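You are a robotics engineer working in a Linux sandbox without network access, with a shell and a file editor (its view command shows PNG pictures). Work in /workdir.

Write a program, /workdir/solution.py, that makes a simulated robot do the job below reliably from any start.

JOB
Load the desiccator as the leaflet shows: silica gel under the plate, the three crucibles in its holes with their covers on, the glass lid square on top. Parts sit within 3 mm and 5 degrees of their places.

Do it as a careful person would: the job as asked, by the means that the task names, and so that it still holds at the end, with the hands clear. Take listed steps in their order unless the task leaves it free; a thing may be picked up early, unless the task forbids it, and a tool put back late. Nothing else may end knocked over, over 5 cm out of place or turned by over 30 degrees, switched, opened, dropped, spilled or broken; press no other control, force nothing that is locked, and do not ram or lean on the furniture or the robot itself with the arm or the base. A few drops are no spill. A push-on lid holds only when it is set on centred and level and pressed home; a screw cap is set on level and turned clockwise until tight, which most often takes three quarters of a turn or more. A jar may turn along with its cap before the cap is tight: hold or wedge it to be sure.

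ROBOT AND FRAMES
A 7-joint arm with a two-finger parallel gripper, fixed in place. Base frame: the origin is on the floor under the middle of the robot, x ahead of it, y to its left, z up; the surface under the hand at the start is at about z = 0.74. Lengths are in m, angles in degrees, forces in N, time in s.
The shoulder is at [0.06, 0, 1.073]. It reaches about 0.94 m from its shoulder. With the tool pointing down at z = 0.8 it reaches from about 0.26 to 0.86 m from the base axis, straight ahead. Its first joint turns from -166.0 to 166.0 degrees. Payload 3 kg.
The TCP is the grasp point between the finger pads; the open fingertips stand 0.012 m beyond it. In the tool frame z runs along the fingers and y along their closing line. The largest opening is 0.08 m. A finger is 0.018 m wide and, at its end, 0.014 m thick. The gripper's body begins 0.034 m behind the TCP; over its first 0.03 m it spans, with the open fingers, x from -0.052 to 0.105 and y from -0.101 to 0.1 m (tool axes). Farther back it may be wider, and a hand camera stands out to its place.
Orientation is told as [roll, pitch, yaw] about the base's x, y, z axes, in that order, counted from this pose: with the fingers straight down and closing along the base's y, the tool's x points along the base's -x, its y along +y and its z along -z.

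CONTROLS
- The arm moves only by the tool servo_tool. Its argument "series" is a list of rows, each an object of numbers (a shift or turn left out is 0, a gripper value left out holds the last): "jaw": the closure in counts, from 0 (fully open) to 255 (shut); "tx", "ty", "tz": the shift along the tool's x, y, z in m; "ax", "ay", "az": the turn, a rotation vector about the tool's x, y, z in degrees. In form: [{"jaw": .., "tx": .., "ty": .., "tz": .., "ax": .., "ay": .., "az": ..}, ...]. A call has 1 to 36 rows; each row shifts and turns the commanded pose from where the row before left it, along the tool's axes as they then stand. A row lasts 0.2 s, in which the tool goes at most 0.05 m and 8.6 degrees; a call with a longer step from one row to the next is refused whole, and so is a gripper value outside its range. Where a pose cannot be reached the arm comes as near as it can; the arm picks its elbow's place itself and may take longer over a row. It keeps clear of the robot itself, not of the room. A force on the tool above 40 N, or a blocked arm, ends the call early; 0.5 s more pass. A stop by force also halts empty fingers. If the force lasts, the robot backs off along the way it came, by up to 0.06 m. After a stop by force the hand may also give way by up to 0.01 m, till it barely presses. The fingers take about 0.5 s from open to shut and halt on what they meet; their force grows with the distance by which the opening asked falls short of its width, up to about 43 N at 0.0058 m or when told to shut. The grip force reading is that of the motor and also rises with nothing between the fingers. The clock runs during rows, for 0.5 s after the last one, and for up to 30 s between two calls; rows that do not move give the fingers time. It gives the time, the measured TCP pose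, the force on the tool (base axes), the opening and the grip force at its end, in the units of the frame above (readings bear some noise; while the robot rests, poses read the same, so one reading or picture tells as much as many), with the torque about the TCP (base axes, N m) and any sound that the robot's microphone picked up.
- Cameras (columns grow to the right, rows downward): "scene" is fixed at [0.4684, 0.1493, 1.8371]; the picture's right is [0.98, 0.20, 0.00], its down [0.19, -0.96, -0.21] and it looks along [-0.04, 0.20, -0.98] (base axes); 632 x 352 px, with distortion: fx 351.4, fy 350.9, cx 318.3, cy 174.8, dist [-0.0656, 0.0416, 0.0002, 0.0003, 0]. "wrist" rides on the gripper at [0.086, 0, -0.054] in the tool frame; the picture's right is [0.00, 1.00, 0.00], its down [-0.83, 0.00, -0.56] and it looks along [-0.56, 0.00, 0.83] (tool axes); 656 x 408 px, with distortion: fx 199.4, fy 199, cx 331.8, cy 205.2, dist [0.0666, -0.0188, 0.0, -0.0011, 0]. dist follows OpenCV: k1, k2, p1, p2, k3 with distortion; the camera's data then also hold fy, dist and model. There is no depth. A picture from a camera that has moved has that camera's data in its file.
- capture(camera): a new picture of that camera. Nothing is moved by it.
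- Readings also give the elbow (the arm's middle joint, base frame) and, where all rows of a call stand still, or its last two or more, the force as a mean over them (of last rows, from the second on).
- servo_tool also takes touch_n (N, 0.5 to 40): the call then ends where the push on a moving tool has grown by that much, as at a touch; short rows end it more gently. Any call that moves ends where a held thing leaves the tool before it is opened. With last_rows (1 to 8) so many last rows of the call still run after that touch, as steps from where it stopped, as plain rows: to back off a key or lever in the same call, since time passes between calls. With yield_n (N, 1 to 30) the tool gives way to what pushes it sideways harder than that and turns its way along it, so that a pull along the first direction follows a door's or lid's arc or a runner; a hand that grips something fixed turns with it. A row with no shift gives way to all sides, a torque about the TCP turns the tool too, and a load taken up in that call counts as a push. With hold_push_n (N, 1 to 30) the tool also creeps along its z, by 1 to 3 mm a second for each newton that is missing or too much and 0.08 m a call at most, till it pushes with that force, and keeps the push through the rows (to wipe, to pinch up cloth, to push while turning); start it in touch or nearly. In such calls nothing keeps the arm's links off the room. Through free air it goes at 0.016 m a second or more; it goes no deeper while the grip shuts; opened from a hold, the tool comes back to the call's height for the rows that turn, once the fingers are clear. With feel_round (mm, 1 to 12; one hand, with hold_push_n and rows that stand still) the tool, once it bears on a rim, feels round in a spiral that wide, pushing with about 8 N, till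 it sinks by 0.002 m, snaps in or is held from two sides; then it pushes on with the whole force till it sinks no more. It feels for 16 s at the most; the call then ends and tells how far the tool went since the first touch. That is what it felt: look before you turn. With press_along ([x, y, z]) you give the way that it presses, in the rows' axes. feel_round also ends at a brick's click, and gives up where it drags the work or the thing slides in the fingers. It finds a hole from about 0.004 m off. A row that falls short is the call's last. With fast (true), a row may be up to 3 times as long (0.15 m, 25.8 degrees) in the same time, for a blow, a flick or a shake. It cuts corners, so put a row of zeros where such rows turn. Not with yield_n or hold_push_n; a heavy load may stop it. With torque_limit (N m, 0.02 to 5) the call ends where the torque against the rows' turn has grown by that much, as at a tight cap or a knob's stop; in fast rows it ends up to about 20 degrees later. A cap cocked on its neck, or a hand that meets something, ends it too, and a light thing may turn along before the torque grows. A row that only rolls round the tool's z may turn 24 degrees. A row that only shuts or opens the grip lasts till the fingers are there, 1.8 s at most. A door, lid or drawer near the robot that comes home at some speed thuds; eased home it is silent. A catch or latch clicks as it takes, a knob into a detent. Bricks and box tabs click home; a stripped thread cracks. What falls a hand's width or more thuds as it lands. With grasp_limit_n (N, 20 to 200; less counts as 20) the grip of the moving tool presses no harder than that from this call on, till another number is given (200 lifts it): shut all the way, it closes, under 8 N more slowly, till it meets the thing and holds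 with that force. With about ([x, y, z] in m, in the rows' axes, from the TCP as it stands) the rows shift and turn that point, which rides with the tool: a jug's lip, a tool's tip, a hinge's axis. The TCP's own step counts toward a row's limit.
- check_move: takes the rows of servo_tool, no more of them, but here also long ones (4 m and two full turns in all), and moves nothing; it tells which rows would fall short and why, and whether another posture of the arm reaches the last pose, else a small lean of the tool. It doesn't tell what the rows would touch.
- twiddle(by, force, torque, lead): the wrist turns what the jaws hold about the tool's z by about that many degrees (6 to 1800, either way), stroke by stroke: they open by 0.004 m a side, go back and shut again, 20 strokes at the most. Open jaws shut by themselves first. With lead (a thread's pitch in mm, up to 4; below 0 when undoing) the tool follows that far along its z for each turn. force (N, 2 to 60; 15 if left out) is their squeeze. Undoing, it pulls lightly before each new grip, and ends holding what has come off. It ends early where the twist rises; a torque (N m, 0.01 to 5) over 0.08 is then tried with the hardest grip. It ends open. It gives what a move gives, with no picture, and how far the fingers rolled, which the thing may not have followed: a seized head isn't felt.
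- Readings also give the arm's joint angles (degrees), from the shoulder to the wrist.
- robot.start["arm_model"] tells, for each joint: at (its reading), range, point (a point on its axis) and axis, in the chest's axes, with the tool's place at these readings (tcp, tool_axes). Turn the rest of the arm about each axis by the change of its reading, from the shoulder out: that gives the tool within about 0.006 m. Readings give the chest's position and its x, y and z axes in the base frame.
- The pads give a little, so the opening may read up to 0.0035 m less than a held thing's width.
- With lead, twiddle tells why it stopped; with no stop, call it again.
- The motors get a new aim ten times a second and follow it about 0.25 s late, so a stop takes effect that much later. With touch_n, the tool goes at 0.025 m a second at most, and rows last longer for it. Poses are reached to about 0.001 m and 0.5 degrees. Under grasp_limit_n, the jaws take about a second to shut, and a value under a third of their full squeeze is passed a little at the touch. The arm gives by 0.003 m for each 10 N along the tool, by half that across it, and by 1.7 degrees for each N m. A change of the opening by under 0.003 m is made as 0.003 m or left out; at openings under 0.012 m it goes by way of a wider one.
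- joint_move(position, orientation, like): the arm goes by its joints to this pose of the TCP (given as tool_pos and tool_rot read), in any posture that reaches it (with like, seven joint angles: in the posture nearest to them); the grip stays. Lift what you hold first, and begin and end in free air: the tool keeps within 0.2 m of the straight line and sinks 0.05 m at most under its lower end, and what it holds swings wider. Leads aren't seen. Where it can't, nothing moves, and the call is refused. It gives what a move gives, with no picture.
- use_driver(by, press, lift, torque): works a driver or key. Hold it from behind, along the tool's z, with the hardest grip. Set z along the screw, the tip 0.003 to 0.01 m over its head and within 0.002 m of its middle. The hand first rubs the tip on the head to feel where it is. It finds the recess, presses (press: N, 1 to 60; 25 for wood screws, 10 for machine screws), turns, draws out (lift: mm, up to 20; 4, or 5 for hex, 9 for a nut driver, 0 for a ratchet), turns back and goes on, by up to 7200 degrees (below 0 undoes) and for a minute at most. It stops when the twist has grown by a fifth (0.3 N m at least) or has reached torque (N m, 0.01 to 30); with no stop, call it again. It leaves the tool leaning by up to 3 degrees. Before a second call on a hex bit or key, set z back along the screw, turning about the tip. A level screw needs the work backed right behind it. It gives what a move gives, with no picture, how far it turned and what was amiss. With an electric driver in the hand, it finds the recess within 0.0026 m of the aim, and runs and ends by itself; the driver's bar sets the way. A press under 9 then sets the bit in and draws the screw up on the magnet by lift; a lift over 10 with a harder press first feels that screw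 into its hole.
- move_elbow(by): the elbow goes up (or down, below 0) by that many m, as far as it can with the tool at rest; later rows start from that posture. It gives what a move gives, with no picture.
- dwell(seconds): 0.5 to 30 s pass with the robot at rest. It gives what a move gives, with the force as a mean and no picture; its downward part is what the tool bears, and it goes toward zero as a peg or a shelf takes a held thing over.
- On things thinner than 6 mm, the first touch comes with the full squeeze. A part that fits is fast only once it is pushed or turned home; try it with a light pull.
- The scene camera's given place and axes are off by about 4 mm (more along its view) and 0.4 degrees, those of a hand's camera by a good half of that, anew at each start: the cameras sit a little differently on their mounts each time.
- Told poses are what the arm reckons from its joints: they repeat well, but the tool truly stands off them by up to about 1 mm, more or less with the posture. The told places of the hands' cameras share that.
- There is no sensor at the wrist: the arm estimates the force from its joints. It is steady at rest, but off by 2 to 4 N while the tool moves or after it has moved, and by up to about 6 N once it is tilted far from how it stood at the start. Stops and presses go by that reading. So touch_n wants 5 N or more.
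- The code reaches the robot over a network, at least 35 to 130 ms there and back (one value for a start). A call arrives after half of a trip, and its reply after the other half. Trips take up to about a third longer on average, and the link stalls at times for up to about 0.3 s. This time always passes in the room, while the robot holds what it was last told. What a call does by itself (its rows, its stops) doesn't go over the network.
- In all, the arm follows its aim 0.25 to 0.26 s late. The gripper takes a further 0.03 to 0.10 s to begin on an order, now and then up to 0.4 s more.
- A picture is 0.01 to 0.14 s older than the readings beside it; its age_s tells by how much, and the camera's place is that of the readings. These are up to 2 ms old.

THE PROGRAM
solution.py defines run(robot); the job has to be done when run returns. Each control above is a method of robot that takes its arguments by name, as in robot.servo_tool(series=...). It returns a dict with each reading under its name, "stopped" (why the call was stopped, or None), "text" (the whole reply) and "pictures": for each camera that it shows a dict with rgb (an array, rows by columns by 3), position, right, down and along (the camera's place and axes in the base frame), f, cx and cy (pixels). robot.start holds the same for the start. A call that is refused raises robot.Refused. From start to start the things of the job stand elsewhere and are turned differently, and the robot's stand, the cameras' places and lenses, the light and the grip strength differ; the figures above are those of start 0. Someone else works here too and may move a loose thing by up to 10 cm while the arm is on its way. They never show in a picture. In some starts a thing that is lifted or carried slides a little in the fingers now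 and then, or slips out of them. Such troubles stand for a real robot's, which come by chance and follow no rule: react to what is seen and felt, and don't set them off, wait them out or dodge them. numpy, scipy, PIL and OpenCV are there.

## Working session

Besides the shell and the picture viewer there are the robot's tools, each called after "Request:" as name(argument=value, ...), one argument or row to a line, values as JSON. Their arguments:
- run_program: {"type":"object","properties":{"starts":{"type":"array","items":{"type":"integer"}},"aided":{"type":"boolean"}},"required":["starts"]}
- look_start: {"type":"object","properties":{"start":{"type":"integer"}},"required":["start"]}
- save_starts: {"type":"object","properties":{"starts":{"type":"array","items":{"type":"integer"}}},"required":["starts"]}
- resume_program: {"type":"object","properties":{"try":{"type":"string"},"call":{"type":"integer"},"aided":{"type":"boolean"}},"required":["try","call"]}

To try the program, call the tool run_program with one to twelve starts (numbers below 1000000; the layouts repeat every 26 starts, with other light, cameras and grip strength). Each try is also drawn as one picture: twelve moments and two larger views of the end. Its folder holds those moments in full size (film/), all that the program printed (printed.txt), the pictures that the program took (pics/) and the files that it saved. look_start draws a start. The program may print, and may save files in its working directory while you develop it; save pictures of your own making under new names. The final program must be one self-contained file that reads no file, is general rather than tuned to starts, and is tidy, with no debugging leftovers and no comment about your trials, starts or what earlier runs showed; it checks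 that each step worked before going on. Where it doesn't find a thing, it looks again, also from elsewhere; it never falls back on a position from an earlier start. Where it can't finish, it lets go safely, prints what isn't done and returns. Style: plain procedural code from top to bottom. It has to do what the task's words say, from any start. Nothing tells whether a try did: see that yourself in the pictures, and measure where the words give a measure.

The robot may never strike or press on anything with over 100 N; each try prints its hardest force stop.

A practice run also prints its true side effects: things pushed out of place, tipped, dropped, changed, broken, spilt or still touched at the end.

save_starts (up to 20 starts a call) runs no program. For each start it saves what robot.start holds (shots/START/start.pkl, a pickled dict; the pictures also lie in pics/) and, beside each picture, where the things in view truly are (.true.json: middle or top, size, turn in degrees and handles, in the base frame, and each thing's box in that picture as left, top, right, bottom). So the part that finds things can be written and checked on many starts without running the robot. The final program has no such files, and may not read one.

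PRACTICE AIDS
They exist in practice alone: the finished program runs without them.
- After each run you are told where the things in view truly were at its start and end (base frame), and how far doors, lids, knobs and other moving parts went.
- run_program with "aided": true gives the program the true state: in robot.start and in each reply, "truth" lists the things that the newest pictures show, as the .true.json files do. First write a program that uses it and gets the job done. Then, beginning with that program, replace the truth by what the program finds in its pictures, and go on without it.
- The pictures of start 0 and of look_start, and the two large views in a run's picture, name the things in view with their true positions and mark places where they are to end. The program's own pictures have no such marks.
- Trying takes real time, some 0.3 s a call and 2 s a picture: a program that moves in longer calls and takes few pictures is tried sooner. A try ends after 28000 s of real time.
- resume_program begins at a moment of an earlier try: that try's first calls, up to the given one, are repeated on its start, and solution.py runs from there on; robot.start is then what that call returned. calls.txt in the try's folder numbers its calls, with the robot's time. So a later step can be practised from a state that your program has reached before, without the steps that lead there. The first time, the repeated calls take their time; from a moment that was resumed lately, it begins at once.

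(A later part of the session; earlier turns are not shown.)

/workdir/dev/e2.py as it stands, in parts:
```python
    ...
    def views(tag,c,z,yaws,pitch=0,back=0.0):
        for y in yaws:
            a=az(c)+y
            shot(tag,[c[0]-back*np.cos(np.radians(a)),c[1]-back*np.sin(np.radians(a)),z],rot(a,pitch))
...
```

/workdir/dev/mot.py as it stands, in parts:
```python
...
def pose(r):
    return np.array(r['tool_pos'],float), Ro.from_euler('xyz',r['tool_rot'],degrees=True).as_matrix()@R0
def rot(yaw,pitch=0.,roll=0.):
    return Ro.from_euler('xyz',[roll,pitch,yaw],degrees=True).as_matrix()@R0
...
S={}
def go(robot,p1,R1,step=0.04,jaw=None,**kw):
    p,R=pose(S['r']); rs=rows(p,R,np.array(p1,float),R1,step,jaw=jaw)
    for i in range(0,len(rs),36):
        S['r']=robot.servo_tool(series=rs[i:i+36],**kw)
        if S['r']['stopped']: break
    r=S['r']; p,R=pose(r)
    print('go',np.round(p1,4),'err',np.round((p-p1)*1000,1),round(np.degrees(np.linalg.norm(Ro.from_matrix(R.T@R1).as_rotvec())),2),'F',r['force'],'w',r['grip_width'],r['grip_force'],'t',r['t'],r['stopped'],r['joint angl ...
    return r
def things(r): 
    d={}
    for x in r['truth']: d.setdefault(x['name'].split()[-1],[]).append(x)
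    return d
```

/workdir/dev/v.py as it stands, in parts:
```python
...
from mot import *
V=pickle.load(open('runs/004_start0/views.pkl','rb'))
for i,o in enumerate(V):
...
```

View /workdir/view/a.png

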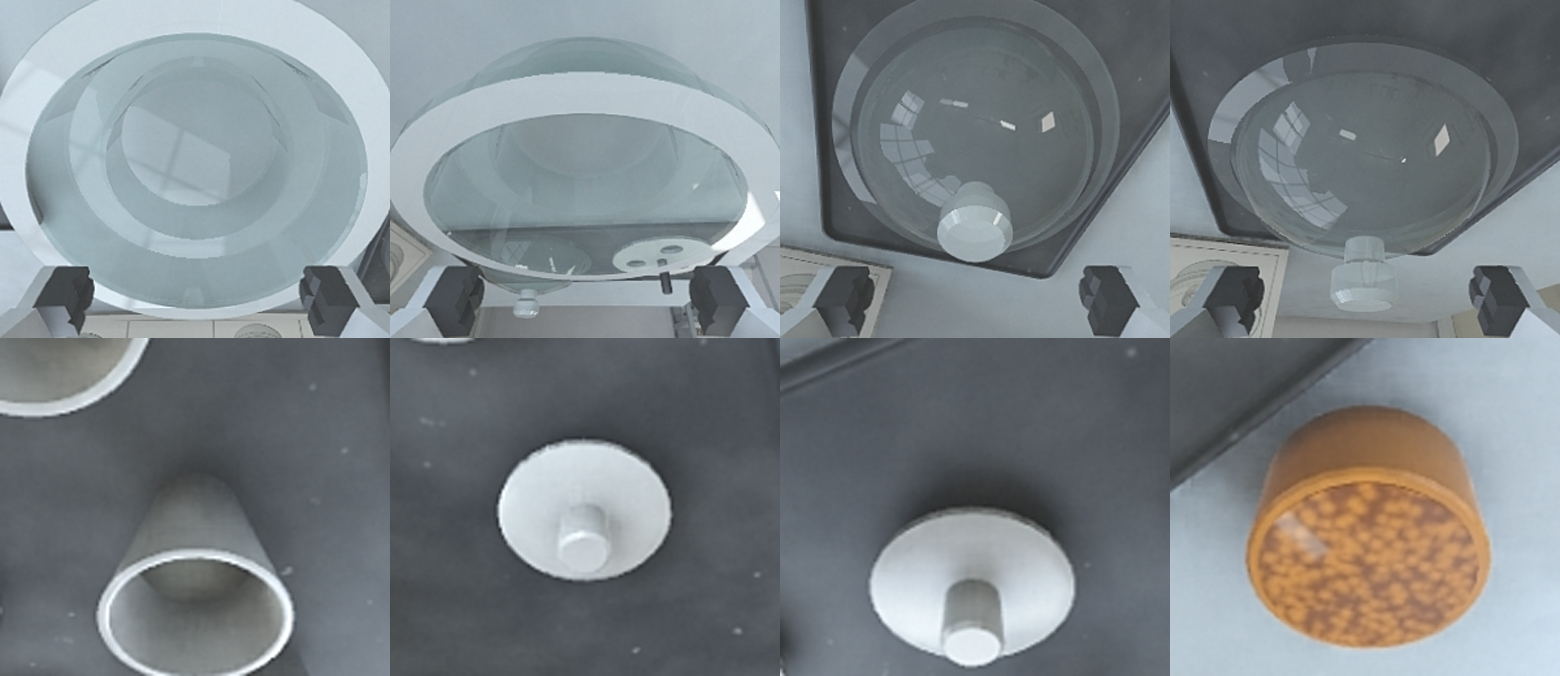

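```bash
cd /workdir; cat > dev/vis0.py <<'E'
import numpy as np, cv2, pickle, json
from scipy.spatial.transform import Rotation as Ro
from scipy.optimize import least_squares
def mkview(pic):
    g=pic['rgb'].astype(np.float32)
    return dict(pos=np.array(pic['position'],float),R=Ro.from_matrix(np.array([pic['right'],pic['down'],pic['along']]).T).as_matrix(),
      K=(pic['f'],pic.get('fy',pic['f']),pic['cx'],pic['cy']),dist=np.array(pic['dist']),rgb=pic['rgb'],gray=cv2.GaussianBlur(g.mean(2),(0,0),0.6),org=cv2.GaussianBlur(g[...,0]-g[...,2],(0,0),0.6))
def proj(v,P,cal):
    R=v['R']@Ro.from_rotvec(cal[3:6]).as_matrix(); o=v['pos']+v['R']@cal[:3]
    q=(P-o)@R; z=np.maximum(q[...,2],1e-3); x=q[...,0]/z; y=q[...,1]/z
    k1,k2,p1,p2,k3=v['dist']; r2=np.minimum(x*x+y*y,4.0); s=1+r2*(k1+r2*(k2+r2*k3))
    xd=x*s+2*p1*x*y+p2*(r2+2*x*x); yd=y*s+p1*(r2+2*y*y)+2*p2*x*y
    return np.stack([v['K'][0]*xd+v['K'][2],v['K'][1]*yd+v['K'][3]],-1)
def ring(c,r,z,n=72):
    a=np.arange(n)*2*np.pi/n
    return np.stack([c[0]+r*np.cos(a),c[1]+r*np.sin(a),np.full(n,z)],-1)
def edges(v,P,cal,pol,W,ch='gray'):
    u=proj(v,P,cal); t=np.roll(u,-1,0)-np.roll(u,1,0); t/=np.linalg.norm(t,axis=1)[:,None]+1e-9
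    n=np.stack([t[:,1],-t[:,0]],-1); n*=np.sign(((u-u.mean(0))*n).sum())
    s=np.arange(-W-1,W+1.01,0.5); m=(u[:,None]+n[:,None]*s[None,:,None]).astype(np.float32)
    pr=cv2.remap(v[ch],m[...,0],m[...,1],cv2.INTER_CUBIC)
    d=(pr[:,2:]-pr[:,:-2]); d=d*pol if pol else np.abs(d); k=np.argmax(d[:,1:-1],1)+1; i=np.arange(len(u))
    a,b,c=d[i,k-1],d[i,k],d[i,k+1]; off=s[k+1]+0.25*(a-c)/np.minimum(a-2*b+c,-1e-6)
    ok=(b>1.5)&(b>=a)&(b>=c)&(u[:,0]>W+2)&(u[:,0]<653-W)&(u[:,1]>W+2)&(u[:,1]<375)&~((u[:,1]>258)&(np.abs(u[:,0]-332)>72))
    return u+n*off[:,None],n,ok
def draw(v,Ps,cal,s=3):
    im=cv2.resize(v['rgb'][...,::-1],None,fx=s,fy=s,interpolation=cv2.INTER_CUBIC).copy()
    for P in Ps:
        for p in proj(v,P,cal): cv2.circle(im,tuple(np.round((p+0.5)*s-0.5).astype(int).tolist()),1,(0,0,255),-1)
    return im
E
cat > dev/m1.py <<'E'
import sys; sys.path.insert(0,'dev')
from vis0 import *
D=pickle.load(open('runs/004_start0/views.pkl','rb')); V=[mkview(o['pic']) for o in D]
# params: cal6, cx,cy, yaw, R, zt, hr, hd
def rings(x):
    c=x[6:8]; out=[(ring(c,x[9],x[10],120),-1)]
    for k in range(3):
        a=x[8]+k*2*np.pi/3
        out.append((ring(c+x[12]*np.array([np.cos(a),np.sin(a)]),x[11],x[10],48),1))
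    return out
best=None
x=np.r_[np.zeros(6),0.262,0.552,np.radians(-21+90),0.073,0.750,0.015,0.044]
for W in (8,5,3,2,2):
    obs=[]
    for v in V[:9]:
        for j,(P,pol) in enumerate(rings(x)):
            e,n,ok=edges(v,P,x[:6],pol,W)
            if j>0:
                c=P.mean(0); ok&=((P-c)@(v['pos']-c)>0)
            else:
                c=P.mean(0); ok&=((P-c)[:,:2]@(v['pos']-c)[:2]<0.073**2)
            obs.append((v,j,e[ok],n[ok],ok))
    def res(x):
        rs=rings(x); return np.r_[np.concatenate([((proj(v,rs[j][0][ok],x[:6])-e)*n).sum(1) for v,j,e,n,ok in obs]),(x[10]-0.750)*1e5]
    o=least_squares(res,x,loss='cauchy',f_scale=0.5,x_scale=1e-3); x=o.x
    print(W,np.round(x[:3]*1000,2),np.round(np.degrees(x[3:6]),2),np.round(x[6:8]*1000,1),np.degrees(x[8]).round(1),np.round(x[9:]*1000,2),np.median(np.abs(o.fun)).round(3),len(o.fun))
np.save('dev/cal0.npy',x[:6])
print('tool-frame offset',np.round(np.array([[0,1,0],[-.8265,0,-.5628],[-.5628,0,.8265]]).T@x[:3]*1000,2))
ims=[draw(V[i],[P for P,_ in rings(x)],x[:6],2)[0:640,300:1050] for i in (1,6)]
cv2.imwrite('view/a.png',np.hstack(ims))
E
python3 dev/m1.py
```

```text
8 [-1.93  1.07  2.25] [-0.04  0.94 -1.09] [262.5 552.6] 70.0 [ 72.61 750.    14.24  38.98] 0.179 1526
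5 [-2.75  1.08  2.33] [-0.04  1.25 -1.56] [262.4 552.6] 70.7 [ 72.59 750.    14.58  39.  ] 0.129 1511
3 [-2.65  1.04  2.33] [-0.05  1.22 -1.5 ] [262.5 552.6] 70.7 [ 72.58 750.    14.59  39.  ] 0.12 1500
2 [-2.6   1.06  2.33] [-0.04  1.2  -1.47] [262.5 552.6] 70.6 [ 72.58 750.    14.59  39.  ] 0.121 1500
2 [-2.59  1.05  2.32] [-0.05  1.19 -1.47] [262.5 552.6] 70.6 [ 72.59 750.    14.59  39.  ] 0.121 1500
tool-frame offset [-2.17 -2.59  1.32]
```

View /workdir/view/a.png

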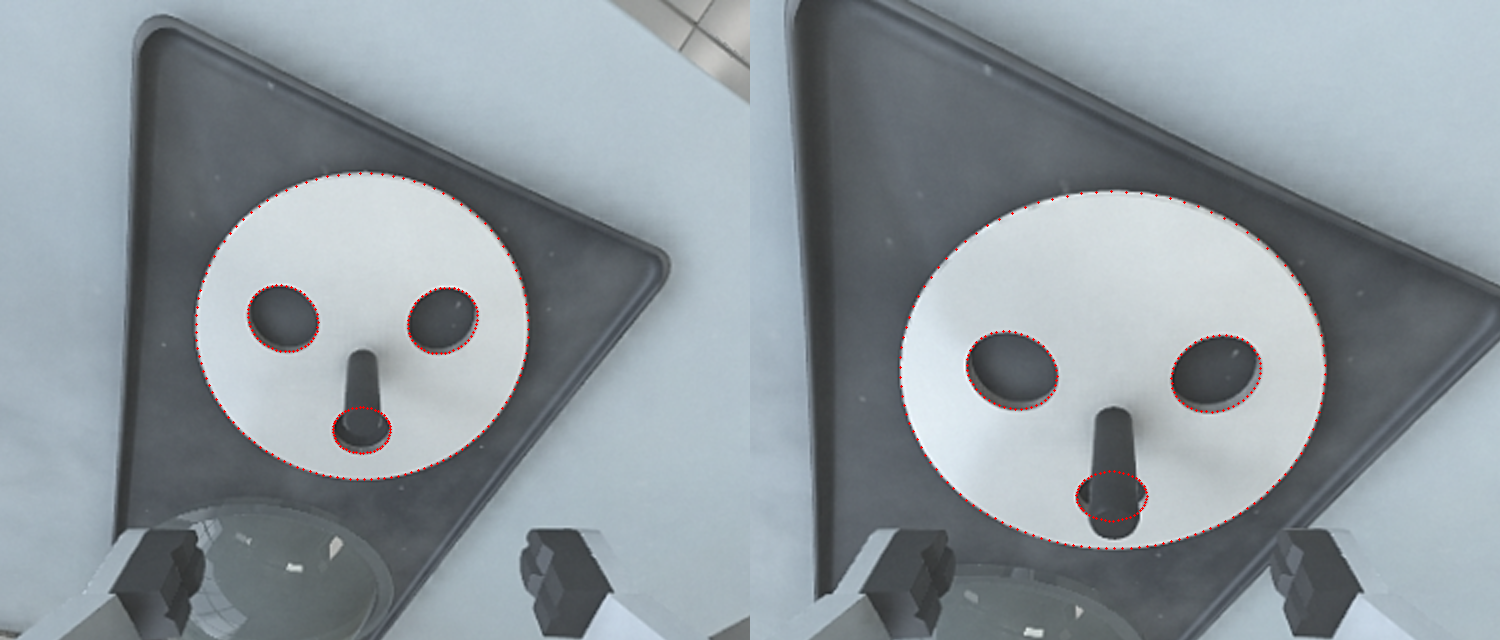

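```bash
cd /workdir; sed -i 's/,(x\[10\]-0.750)\*1e5\]/,(x[10]-0.750)*1e5,x[:3]\/0.002,x[3:6]\/0.0005]/' dev/m1.py; sed -i "s/loss='cauchy',f_scale=0.5/loss='soft_l1',f_scale=0.5/" dev/m1.py; python3 dev/m1.py | tail -2
cat > dev/m2.py <<'E'
import sys; sys.path.insert(0,'dev')
from vis0 import *
D=pickle.load(open('runs/004_start0/views.pkl','rb')); V=[mkview(o['pic']) for o in D]
cal=np.load('dev/cal0.npy')
def sweep(ids,c,rmax,z0,z1,st):
    rs=np.arange(0,rmax,st); zs=np.arange(z1,z0,-st); a=np.arange(90)*2*np.pi/90
    acc=np.zeros((len(zs),len(rs)))
    for i in ids:
        v=V[i]; g=v['gray']; gx=cv2.Sobel(g,cv2.CV_32F,1,0)/8; gy=cv2.Sobel(g,cv2.CV_32F,0,1)/8
        for k,z in enumerate(zs):
            P=np.stack([c[0]+rs[:,None]*np.cos(a),c[1]+rs[:,None]*np.sin(a),np.full((len(rs),90),z)],-1)
            u=proj(v,P,cal).astype(np.float32); t=np.roll(u,-1,1)-np.roll(u,1,1); t/=np.linalg.norm(t,axis=2)[...,None]+1e-9
            X=cv2.remap(gx,u[...,0],u[...,1],1);Y=cv2.remap(gy,u[...,0],u[...,1],1)
            d=np.abs(X*t[...,1]-Y*t[...,0])-np.abs(X*t[...,0]+Y*t[...,1])
            acc[k]+=np.tanh(np.maximum(d,0)/3).mean(1)
    acc/=len(ids); im=cv2.applyColorMap(np.clip(acc/acc.max()*255,0,255).astype(np.uint8),cv2.COLORMAP_INFERNO)
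    s=max(1,int(round(480/len(zs)))); im=cv2.resize(im,None,fx=s,fy=s,interpolation=0)
    from scipy.ndimage import maximum_filter
    pk=np.argwhere((acc==maximum_filter(acc,7))&(acc>0.3*acc.max()))
    print([(round(rs[j]*1000,1).item(),round((zs[k]-0.74)*1000,1).item(),round(acc[k,j],2).item()) for k,j in sorted(pk,key=lambda p:-acc[tuple(p)])[:12]])
    for z in np.arange(0.74,z1,0.01): 
        y=int((z1-z)/st*s); cv2.line(im,(0,y),(8,y),(255,255,255)); cv2.putText(im,'%d'%round((z-0.74)*1000),(10,y+4),0,0.35,(255,255,255))
    for r in np.arange(0.01,rmax,0.01): x=int(r/st*s); cv2.line(im,(x,0),(x,8),(255,255,255))
    return np.pad(im,((0,520-im.shape[0]),(0,4),(0,0)))
a=[sweep(range(9,17),(0.516,0.454),0.098,0.736,0.832,0.0004),sweep(range(17,23),(0.389,0.699),0.098,0.736,0.832,0.0004),sweep(range(0,9),(0.2625,0.5526),0.08,0.736,0.832,0.0004)]
b=[sweep(range(23,29),(0.706,0.294),0.036,0.738,0.786,0.0002),sweep(range(29,36),(0.646,0.235),0.036,0.738,0.786,0.0002),sweep(range(36,42),(0.808,0.092),0.036,0.738,0.786,0.0002)]
a=np.hstack(a);b=np.hstack(b); b=np.pad(b,((0,0),(0,a.shape[1]-b.shape[1]),(0,0)))
cv2.imwrite('view/a.png',np.vstack([a,b]))
E
python3 dev/m2.py
```

```text
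2 [0.19 1.15 2.38] [-0.01  0.13  0.01] [262.5 552.6] 68.8 [ 72.55 750.    14.57  38.97] 0.128 1508
tool-frame offset [-2.29  0.19  1.32]
[(76.4, 86.4, 0.92), (89.2, 86.4, 0.84), (74.4, 47.6, 0.64), (54.4, 47.2, 0.58), (54.4, 7.6, 0.55), (59.6, 41.6, 0.52), (59.2, 1.2, 0.49), (78.4, 44.0, 0.46), (90.0, 73.6, 0.39), (89.6, 78.0, 0.38), (84.0, 77.2, 0.36), (50.0, 15.2, 0.35)]
[(16.8, 78.4, 0.85), (89.6, 10.4, 0.83), (12.8, 82.8, 0.68), (16.8, 66.8, 0.64), (79.6, 10.8, 0.63), (74.8, 13.6, 0.56), (74.8, 17.6, 0.55), (88.8, 18.4, 0.53), (90.0, 4.4, 0.52), (75.2, 30.4, 0.51), (70.8, 21.6, 0.51), (75.2, 28.0, 0.5)]
[(72.8, 10.0, 1.0), (72.8, 9.6, 1.0), (72.8, 9.2, 1.0), (5.6, 56.4, 0.72), (7.6, 9.6, 0.69), (0.4, 64.4, 0.49), (0.4, -1.6, 0.47), (7.2, 38.0, 0.44), (8.0, 26.4, 0.43), (73.2, 26.8, 0.43), (7.6, 45.2, 0.42), (7.6, 32.4, 0.41)]
[(20.0, 44.4, 0.99), (17.4, 44.4, 0.98), (18.4, 46.0, 0.95), (15.0, 37.8, 0.77), (15.2, 24.4, 0.67), (12.0, 34.0, 0.67), (17.6, 32.8, 0.65), (16.4, 28.2, 0.65), (17.4, 35.6, 0.64), (7.4, 29.0, 0.57), (14.4, 20.8, 0.57), (8.4, 30.8, 0.56)]
[(22.2, 13.2, 0.9), (5.0, 26.2, 0.8), (4.6, 12.0, 0.72), (5.6, 13.4, 0.72), (24.8, 8.2, 0.51), (25.0, 9.0, 0.51), (0.8, 8.2, 0.5), (0.2, 9.0, 0.5), (2.0, 8.8, 0.49), (2.0, 29.0, 0.49), (23.4, 6.6, 0.49), (1.8, 21.8, 0.47)]
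[(27.2, 30.6, 0.88), (27.4, 0.2, 0.54), (27.8, 1.8, 0.53), (1.2, 41.6, 0.52), (24.4, 24.6, 0.51), (1.4, 31.4, 0.5), (28.2, 3.6, 0.5), (23.8, 23.2, 0.49), (22.6, 20.2, 0.47), (1.0, 18.0, 0.47), (1.4, 10.6, 0.46), (18.0, 14.4, 0.46)]
```

View /workdir/view/a.png

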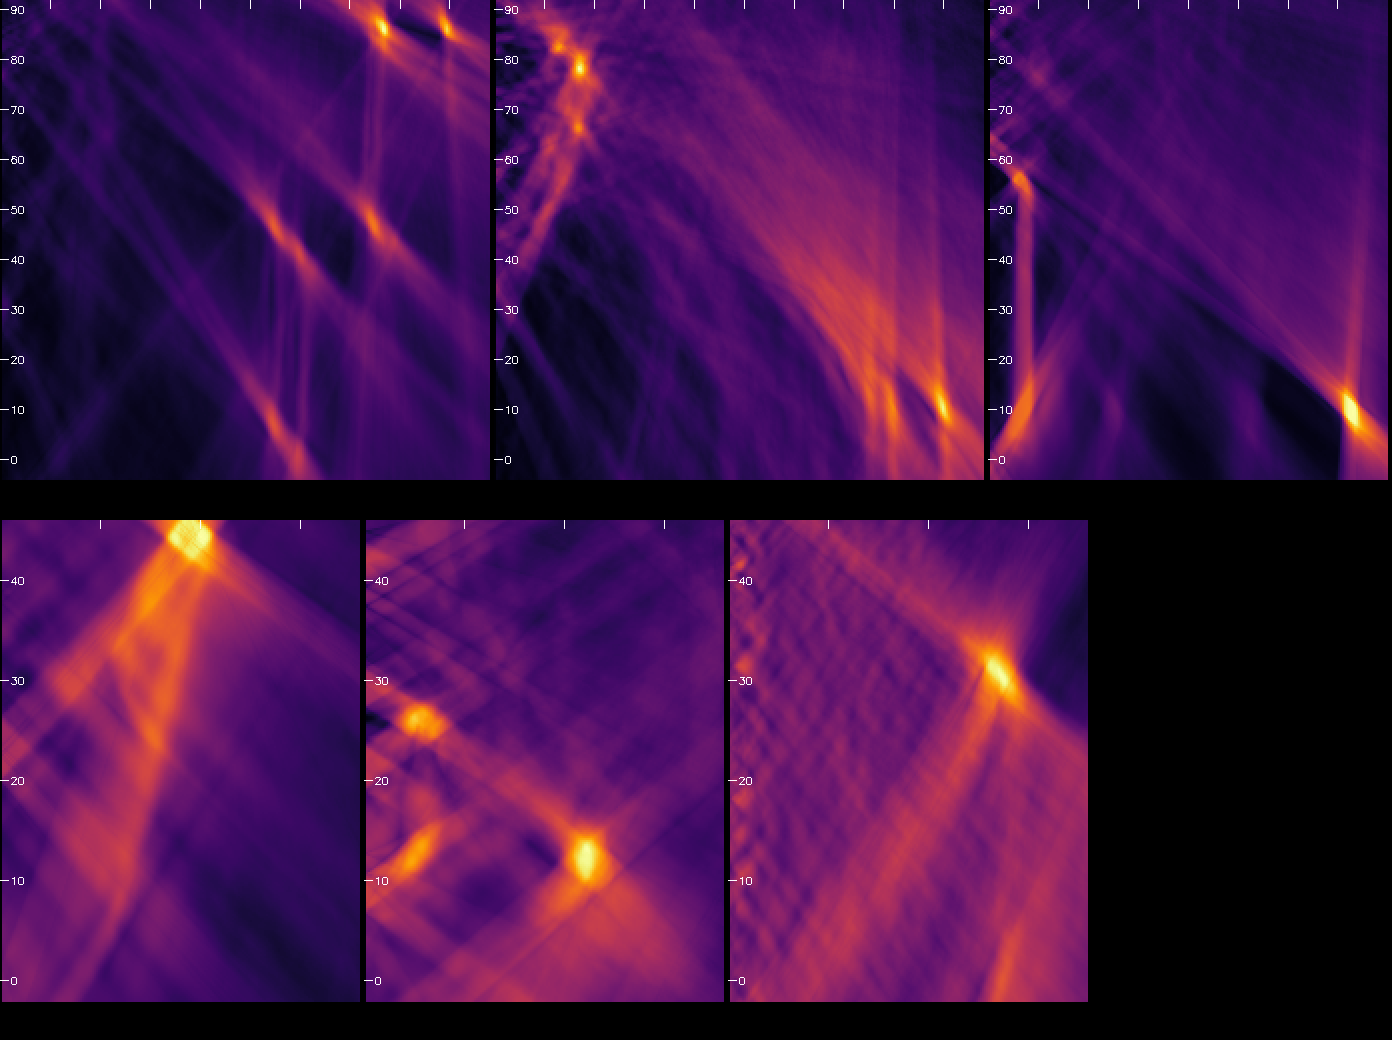

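```bash
cd /workdir; cat > dev/e3.py <<'E'
def run(robot):
    S['r']=robot.start; out=[]
    def shot(tag):
        S['r']=robot.servo_tool(series=[{'tx':0}]); r=robot.capture(camera='scene'); w=robot.capture(camera='wrist')
        out.append(dict(tag=tag,pic=r['pictures']['scene'],w=w['pictures']['wrist'],r=S['r']))
    go(robot,[0.516,0.454,0.95],rot(45))
    go(robot,[0.516,0.454,0.81],rot(45),jaw=60)
    go(robot,[0.516,0.454,0.775],rot(45),step=0.002,touch_n=5); print(S['r']['text'])
    go(robot,[0.516,0.454,0.95],rot(45))
    for j in (0,50,100,150,200,255):
        S['r']=robot.servo_tool(series=[{'jaw':j}]); print(j,S['r']['grip_width'],S['r']['grip_force'],S['r']['t']); shot('jaw')
    S['r']=robot.servo_tool(series=[{'jaw':0}])
    go(robot,[0.55,0.2,1.35],rot(0,-45))
    go(robot,[0.55,0.2,1.5],rot(0,-90)); shot('a')
    go(robot,[0.55,0.2,1.5],rot(0,-90)@Ro.from_euler('z',-90,degrees=True).as_matrix()); shot('b')
    go(robot,[0.55,0.2,1.5],rot(0,-90)@Ro.from_euler('z',-179,degrees=True).as_matrix()); shot('c')
    pickle.dump(out,open('views.pkl','wb'))
E
cat dev/mot.py dev/e3.py > solution.py
```

```text
(no output)
```

Request:
run_program(
  starts=[0],
)

```text
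start 0: the program ran to its end; ended at 32 s after 42 calls; force stops 0; side effects: none; picture: runs/005_start0/film.png
truly, at the start (base frame, m): desiccator bowl middle [0.516, 0.454, 0.783], turned -26.0 degrees; silica gel can middle [0.808, 0.092, 0.755], turned -9.0 degrees; porcelain plate middle [0.262, 0.552, 0.77], turned -21.0 degrees; crucible middle [0.655, 0.345, 0.764], turned -45.0 degrees; crucible cover middle [0.55, 0.224, 0.753], turned -169.0 degrees; crucible middle [0.706, 0.294, 0.764], turned -45.0 degrees; crucible cover middle [0.646, 0.235, 0.755], turned -45.0 degrees; crucible middle [0.757, 0.243, 0.764], turned -45.0 degrees; crucible cover middle [0.699, 0.182, 0.755], turned -45.0 degrees; desiccator lid middle [0.389, 0.699, 0.783], turned -41.0 degrees; desiccator tray middle [0.331, 0.632, 0.745], turned -41.0 degrees
truly, at the end (base frame, m): desiccator bowl middle [0.635, 0.566, 0.783], turned 1.0 degrees; silica gel can middle [0.808, 0.092, 0.755], turned -9.0 degrees; porcelain plate middle [0.262, 0.552, 0.77], turned -21.0 degrees; crucible middle [0.655, 0.345, 0.764], turned -45.0 degrees; crucible middle [0.706, 0.294, 0.764], turned -45.0 degrees; crucible cover middle [0.646, 0.235, 0.755], turned -45.0 degrees; crucible middle [0.757, 0.243, 0.764], turned -45.0 degrees; crucible cover middle [0.699, 0.182, 0.755], turned -45.0 degrees; desiccator lid middle [0.389, 0.699, 0.783], turned -41.0 degrees
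go [0.516 0.454 0.95 ] err [0.2 0.3 0.4] 0.37 F [-0.4, 0.3, -0.1] w 0.0801 0.0 t 2.2 None [49.3, 23.9, -5.0, 104.1, 2.9, 52.3, -2.2] []
go [0.516 0.454 0.81 ] err [3.6 0.4 3.4] 0.36 F [8.7, 1.9, 3.4] w 0.0603 0.1 t 3.5 None [49.6, 37.6, -5.2, 104.9, 5.2, 37.4, -3.4] []
go [0.516 0.454 0.775] err [-0.2 -1.4 29.8] 0.22 F [0.0, 0.7, 1.4] w 0.0609 0.1 t 5.1 stopped in row 5: the force on the tool changed by as much as was asked; the commanded pose now lies on the row's line, as far along as the tool got [49.8, 38.1, -5.1, 105.6, 5.1, 36.4, -3.4] []
t: 5.1
tool_pos: [0.5158, 0.4526, 0.8048]
tool_rot: [-0.1, -0.2, 45.0]
force: [0.0, 0.7, 1.4]
wrist_torque: [-0.08, -0.03, -0.16]
grip_width: 0.0609
grip_force: 0.1
joint angles: [49.8, 38.1, -5.1, 105.6, 5.1, 36.4, -3.4]
elbow: [0.2329, 0.193, 1.271]
joints allow a turn about the tool's z of: [150.0, -240.0]
chest position: [0.0, 0.0002, 1.0729]
chest axes: [[1.0, 0.0, 0.0], [0.0, 1.0, 0.0], [0.0, 0.0, 1.0]]
stopped in row 5: the force on the tool changed by as much as was asked; the commanded pose now lies on the row's line, as far along as the tool got
go [0.516 0.454 0.95 ] err [-0.7  0.3  0. ] 0.28 F [0.3, 0.1, -1.9] w 0.0609 0.0 t 6.5 None [50.0, 23.7, -5.6, 104.7, 2.6, 51.6, -1.7] []
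0 0.0801 0.2 7.4
50 0.0639 0.1 9.3
100 0.0489 0.0 11.2
150 0.033 0.0 12.9
200 0.0171 0.1 14.8
255 0.0 32.8 16.6
go [0.55 0.2  1.35] err [1.1 1.7 0.4] 0.54 F [-0.5, 1.2, 1.1] w 0.0801 0.1 t 21.9 None [38.3, -25.1, -9.1, 118.5, -31.4, 49.4, 41.1] []
go [0.55 0.2  1.5 ] err [-0.8  1.2 -0.2] 0.5 F [1.3, 2.0, 1.3] w 0.0801 0.1 t 23.6 None [17.3, -28.1, 3.0, 115.7, -83.5, 20.0, 84.2] []
go [0.55 0.2  1.5 ] err [-0.7 -0.6  0.4] 0.22 F [0.6, 1.1, 0.3] w 0.0801 0.1 t 27.5 None [20.6, -28.2, 0.7, 115.7, -82.9, 21.4, -7.4] []
go [0.55 0.2  1.5 ] err [ 0.2 -0.3  0.3] 0.25 F [1.2, 1.9, 0.5] w 0.0801 0.1 t 31.4 None [23.9, -28.0, -1.4, 115.4, -84.9, 22.9, -95.4] []
```

```bash
cd /workdir; cat > dev/v.py <<'E'
import sys; sys.path.insert(0,'dev')
from mot import *; from vis0 import *
V=pickle.load(open('runs/005_start0/views.pkl','rb'))
ims=[]
for o in V[-3:]:
    v=mkview(o['pic']); p,R=pose(o['r'])
    # ortho picture in the tool's plane facing the camera
    k=np.argmax(np.abs(R[2,:2])); ax=1-k
    a=np.arange(-0.13,0.13,0.0005); z=np.arange(-0.2,0.03,0.0005)
    P=p+a[None,:,None]*R[:,ax]+z[:,None,None]*R[:,2]
    u=proj(v,P,np.zeros(6)).astype(np.float32); im=cv2.remap(v['rgb'][...,::-1],u[...,0],u[...,1],cv2.INTER_CUBIC).copy()
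    for t in np.arange(-0.12,0.125,0.02):
        for s in np.arange(-0.18,0.025,0.02): cv2.circle(im,(int((t+0.13)/0.0005),int((s+0.2)/0.0005)),3 if abs(t)+abs(s)<1e-6 else 1,(0,0,255),-1)
    cv2.putText(im,'xy'[ax],(5,20),0,0.7,(0,0,255)); ims.append(im)
import glob
f=sorted(glob.glob('runs/005_start0/film/*.png')); print(f)
b=np.hstack([cv2.resize(cv2.imread(x)[20:300,230:560],(520,441)) for x in f[1:4]])
cv2.imwrite('view/a.png',np.vstack([np.hstack(ims),b]))
E
python3 dev/v.py
```

```text
['runs/005_start0/film/00_0s.png', 'runs/005_start0/film/01_5s.png', 'runs/005_start0/film/02_8s.png', 'runs/005_start0/film/03_10s.png', 'runs/005_start0/film/04_12s.png', 'runs/005_start0/film/05_14s.png', 'runs/005_start0/film/06_17s.png', 'runs/005_start0/film/07_24s.png', 'runs/005_start0/film/08_24s.png', 'runs/005_start0/film/09_28s.png', 'runs/005_start0/film/10_32s.png', 'runs/005_start0/film/11_32s.png']
```

View /workdir/view/a.png

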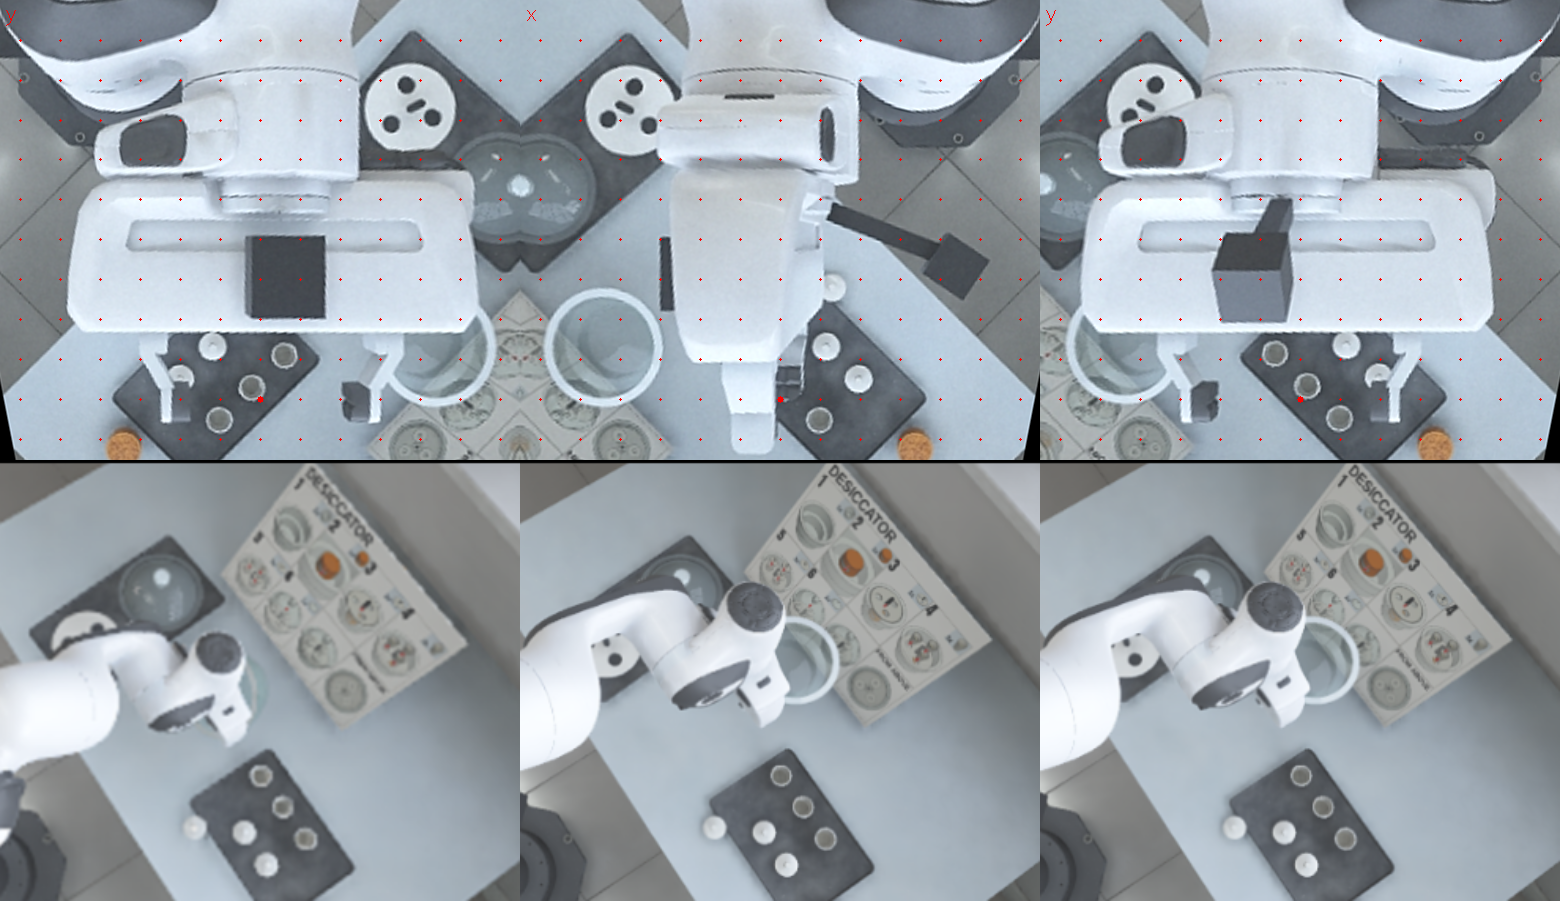

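```bash
cd /workdir; cat > dev/e3.py <<'E'
def run(robot):
    S['r']=robot.start; out=[]
    def shot():
        w=robot.capture(camera='wrist'); b=things(w).get('bowl'); print('   bowl',b and (b[0]['centre'],b[0]['tilt']))
    go(robot,[0.516,0.454,0.95],rot(45)); shot()
    for z in (0.87,0.85,0.83,0.82,0.81):
        go(robot,[0.516,0.454,z],rot(45),jaw=60); shot()
    go(robot,[0.516,0.454,0.775],rot(45),step=0.002,touch_n=5); shot()
    go(robot,[0.516,0.454,0.95],rot(45)); shot()
E
cat dev/mot.py dev/e3.py > solution.py
```

```text
(no output)
```

Request:
run_program(
  starts=[0],
  aided=true,
)

```text
start 0: the program ran to its end; ended at 11 s after 16 calls; force stops 0; side effects: none; picture: runs/006_start0/film.png
truly, at the start (base frame, m): desiccator bowl middle [0.516, 0.454, 0.783], turned -26.0 degrees; silica gel can middle [0.808, 0.092, 0.755], turned -9.0 degrees; porcelain plate middle [0.262, 0.552, 0.77], turned -21.0 degrees; crucible middle [0.655, 0.345, 0.764], turned -45.0 degrees; crucible cover middle [0.55, 0.224, 0.753], turned -169.0 degrees; crucible middle [0.706, 0.294, 0.764], turned -45.0 degrees; crucible cover middle [0.646, 0.235, 0.755], turned -45.0 degrees; crucible middle [0.757, 0.243, 0.764], turned -45.0 degrees; crucible cover middle [0.699, 0.182, 0.755], turned -45.0 degrees; desiccator lid middle [0.389, 0.699, 0.783], turned -41.0 degrees; desiccator tray middle [0.331, 0.632, 0.745], turned -41.0 degrees
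truly, at the end (base frame, m): desiccator bowl middle [0.516, 0.454, 0.783], turned -26.0 degrees; silica gel can middle [0.808, 0.092, 0.755], turned -9.0 degrees; porcelain plate middle [0.262, 0.552, 0.77], turned -21.0 degrees; crucible middle [0.655, 0.345, 0.764], turned -45.0 degrees; crucible cover middle [0.55, 0.224, 0.753], turned -169.0 degrees; crucible middle [0.706, 0.294, 0.764], turned -45.0 degrees; crucible cover middle [0.646, 0.235, 0.755], turned -45.0 degrees; crucible middle [0.757, 0.243, 0.764], turned -45.0 degrees; crucible cover middle [0.699, 0.182, 0.755], turned -45.0 degrees; desiccator lid middle [0.389, 0.699, 0.783], turned -41.0 degrees; desiccator tray middle [0.331, 0.632, 0.745], turned -41.0 degrees; desiccator leaflet middle [0.725, 0.691, 0.873], turned -44.0 degrees; crucible tray middle [0.7, 0.241, 0.745], turned -45.0 degrees
go [0.516 0.454 0.95 ] err [ 0.5 -0.1  1.1] 0.22 F [-0.6, 0.6, 0.6] w 0.0801 0.0 t 2.2 None [49.4, 23.8, -5.1, 104.3, 2.8, 52.1, -2.1] []
   bowl ([0.516, 0.454, 0.783], 0)
go [0.516 0.454 0.87 ] err [-0.3 -0.3  0.2] 0.1 F [-0.9, 0.0, 1.3] w 0.0609 0.0 t 3.4 None [50.5, 31.0, -6.0, 106.1, 4.5, 43.0, -2.9] []
   bowl ([0.516, 0.454, 0.783], 0)
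go [0.516 0.454 0.85 ] err [-0.3  0.  -0.6] 0.1 F [-0.3, -0.5, 0.9] w 0.0609 0.1 t 4.3 None [50.2, 33.2, -5.7, 106.0, 4.7, 40.9, -3.0] []
   bowl ([0.516, 0.454, 0.783], 0)
go [0.516 0.454 0.83 ] err [1.  0.2 0.4] 0.1 F [0.3, 0.6, -0.1] w 0.0609 0.0 t 5.1 None [49.9, 35.5, -5.4, 105.5, 4.8, 39.2, -3.2] []
   bowl ([0.516, 0.454, 0.783], 0)
go [0.516 0.454 0.82 ] err [-0.3 -0.1 -0.4] 0.1 F [0.6, 0.0, -0.7] w 0.0609 0.1 t 5.9 None [49.8, 36.5, -5.2, 105.6, 4.9, 38.1, -3.2] []
   bowl ([0.516, 0.454, 0.783], 0)
go [0.516 0.454 0.81 ] err [-0.2  0.   0.2] 0.1 F [0.1, 0.1, 0.6] w 0.0609 0.1 t 6.8 None [49.7, 37.6, -5.0, 105.3, 5.0, 37.2, -3.2] []
   bowl ([0.516, 0.454, 0.783], 0)
go [0.516 0.454 0.775] err [-0.3  0.5 17.1] 0.3 F [0.3, -0.1, 1.5] w 0.0609 0.0 t 9.9 stopped in row 12: the force on the tool changed by as much as was asked; the commanded pose now lies on the row's line, as far along as the tool got [49.4, 39.8, -4.6, 105.0, 5.1, 35.2, -3.3] []
   bowl ([0.516, 0.454, 0.783], 0)
go [0.516 0.454 0.95 ] err [ 0.8 -0.3 -0.2] 0.32 F [0.5, -0.4, -1.2] w 0.0609 0.1 t 11.3 None [49.1, 23.9, -4.8, 104.2, 2.8, 52.1, -2.0] []
   bowl ([0.516, 0.454, 0.783], 0)
```

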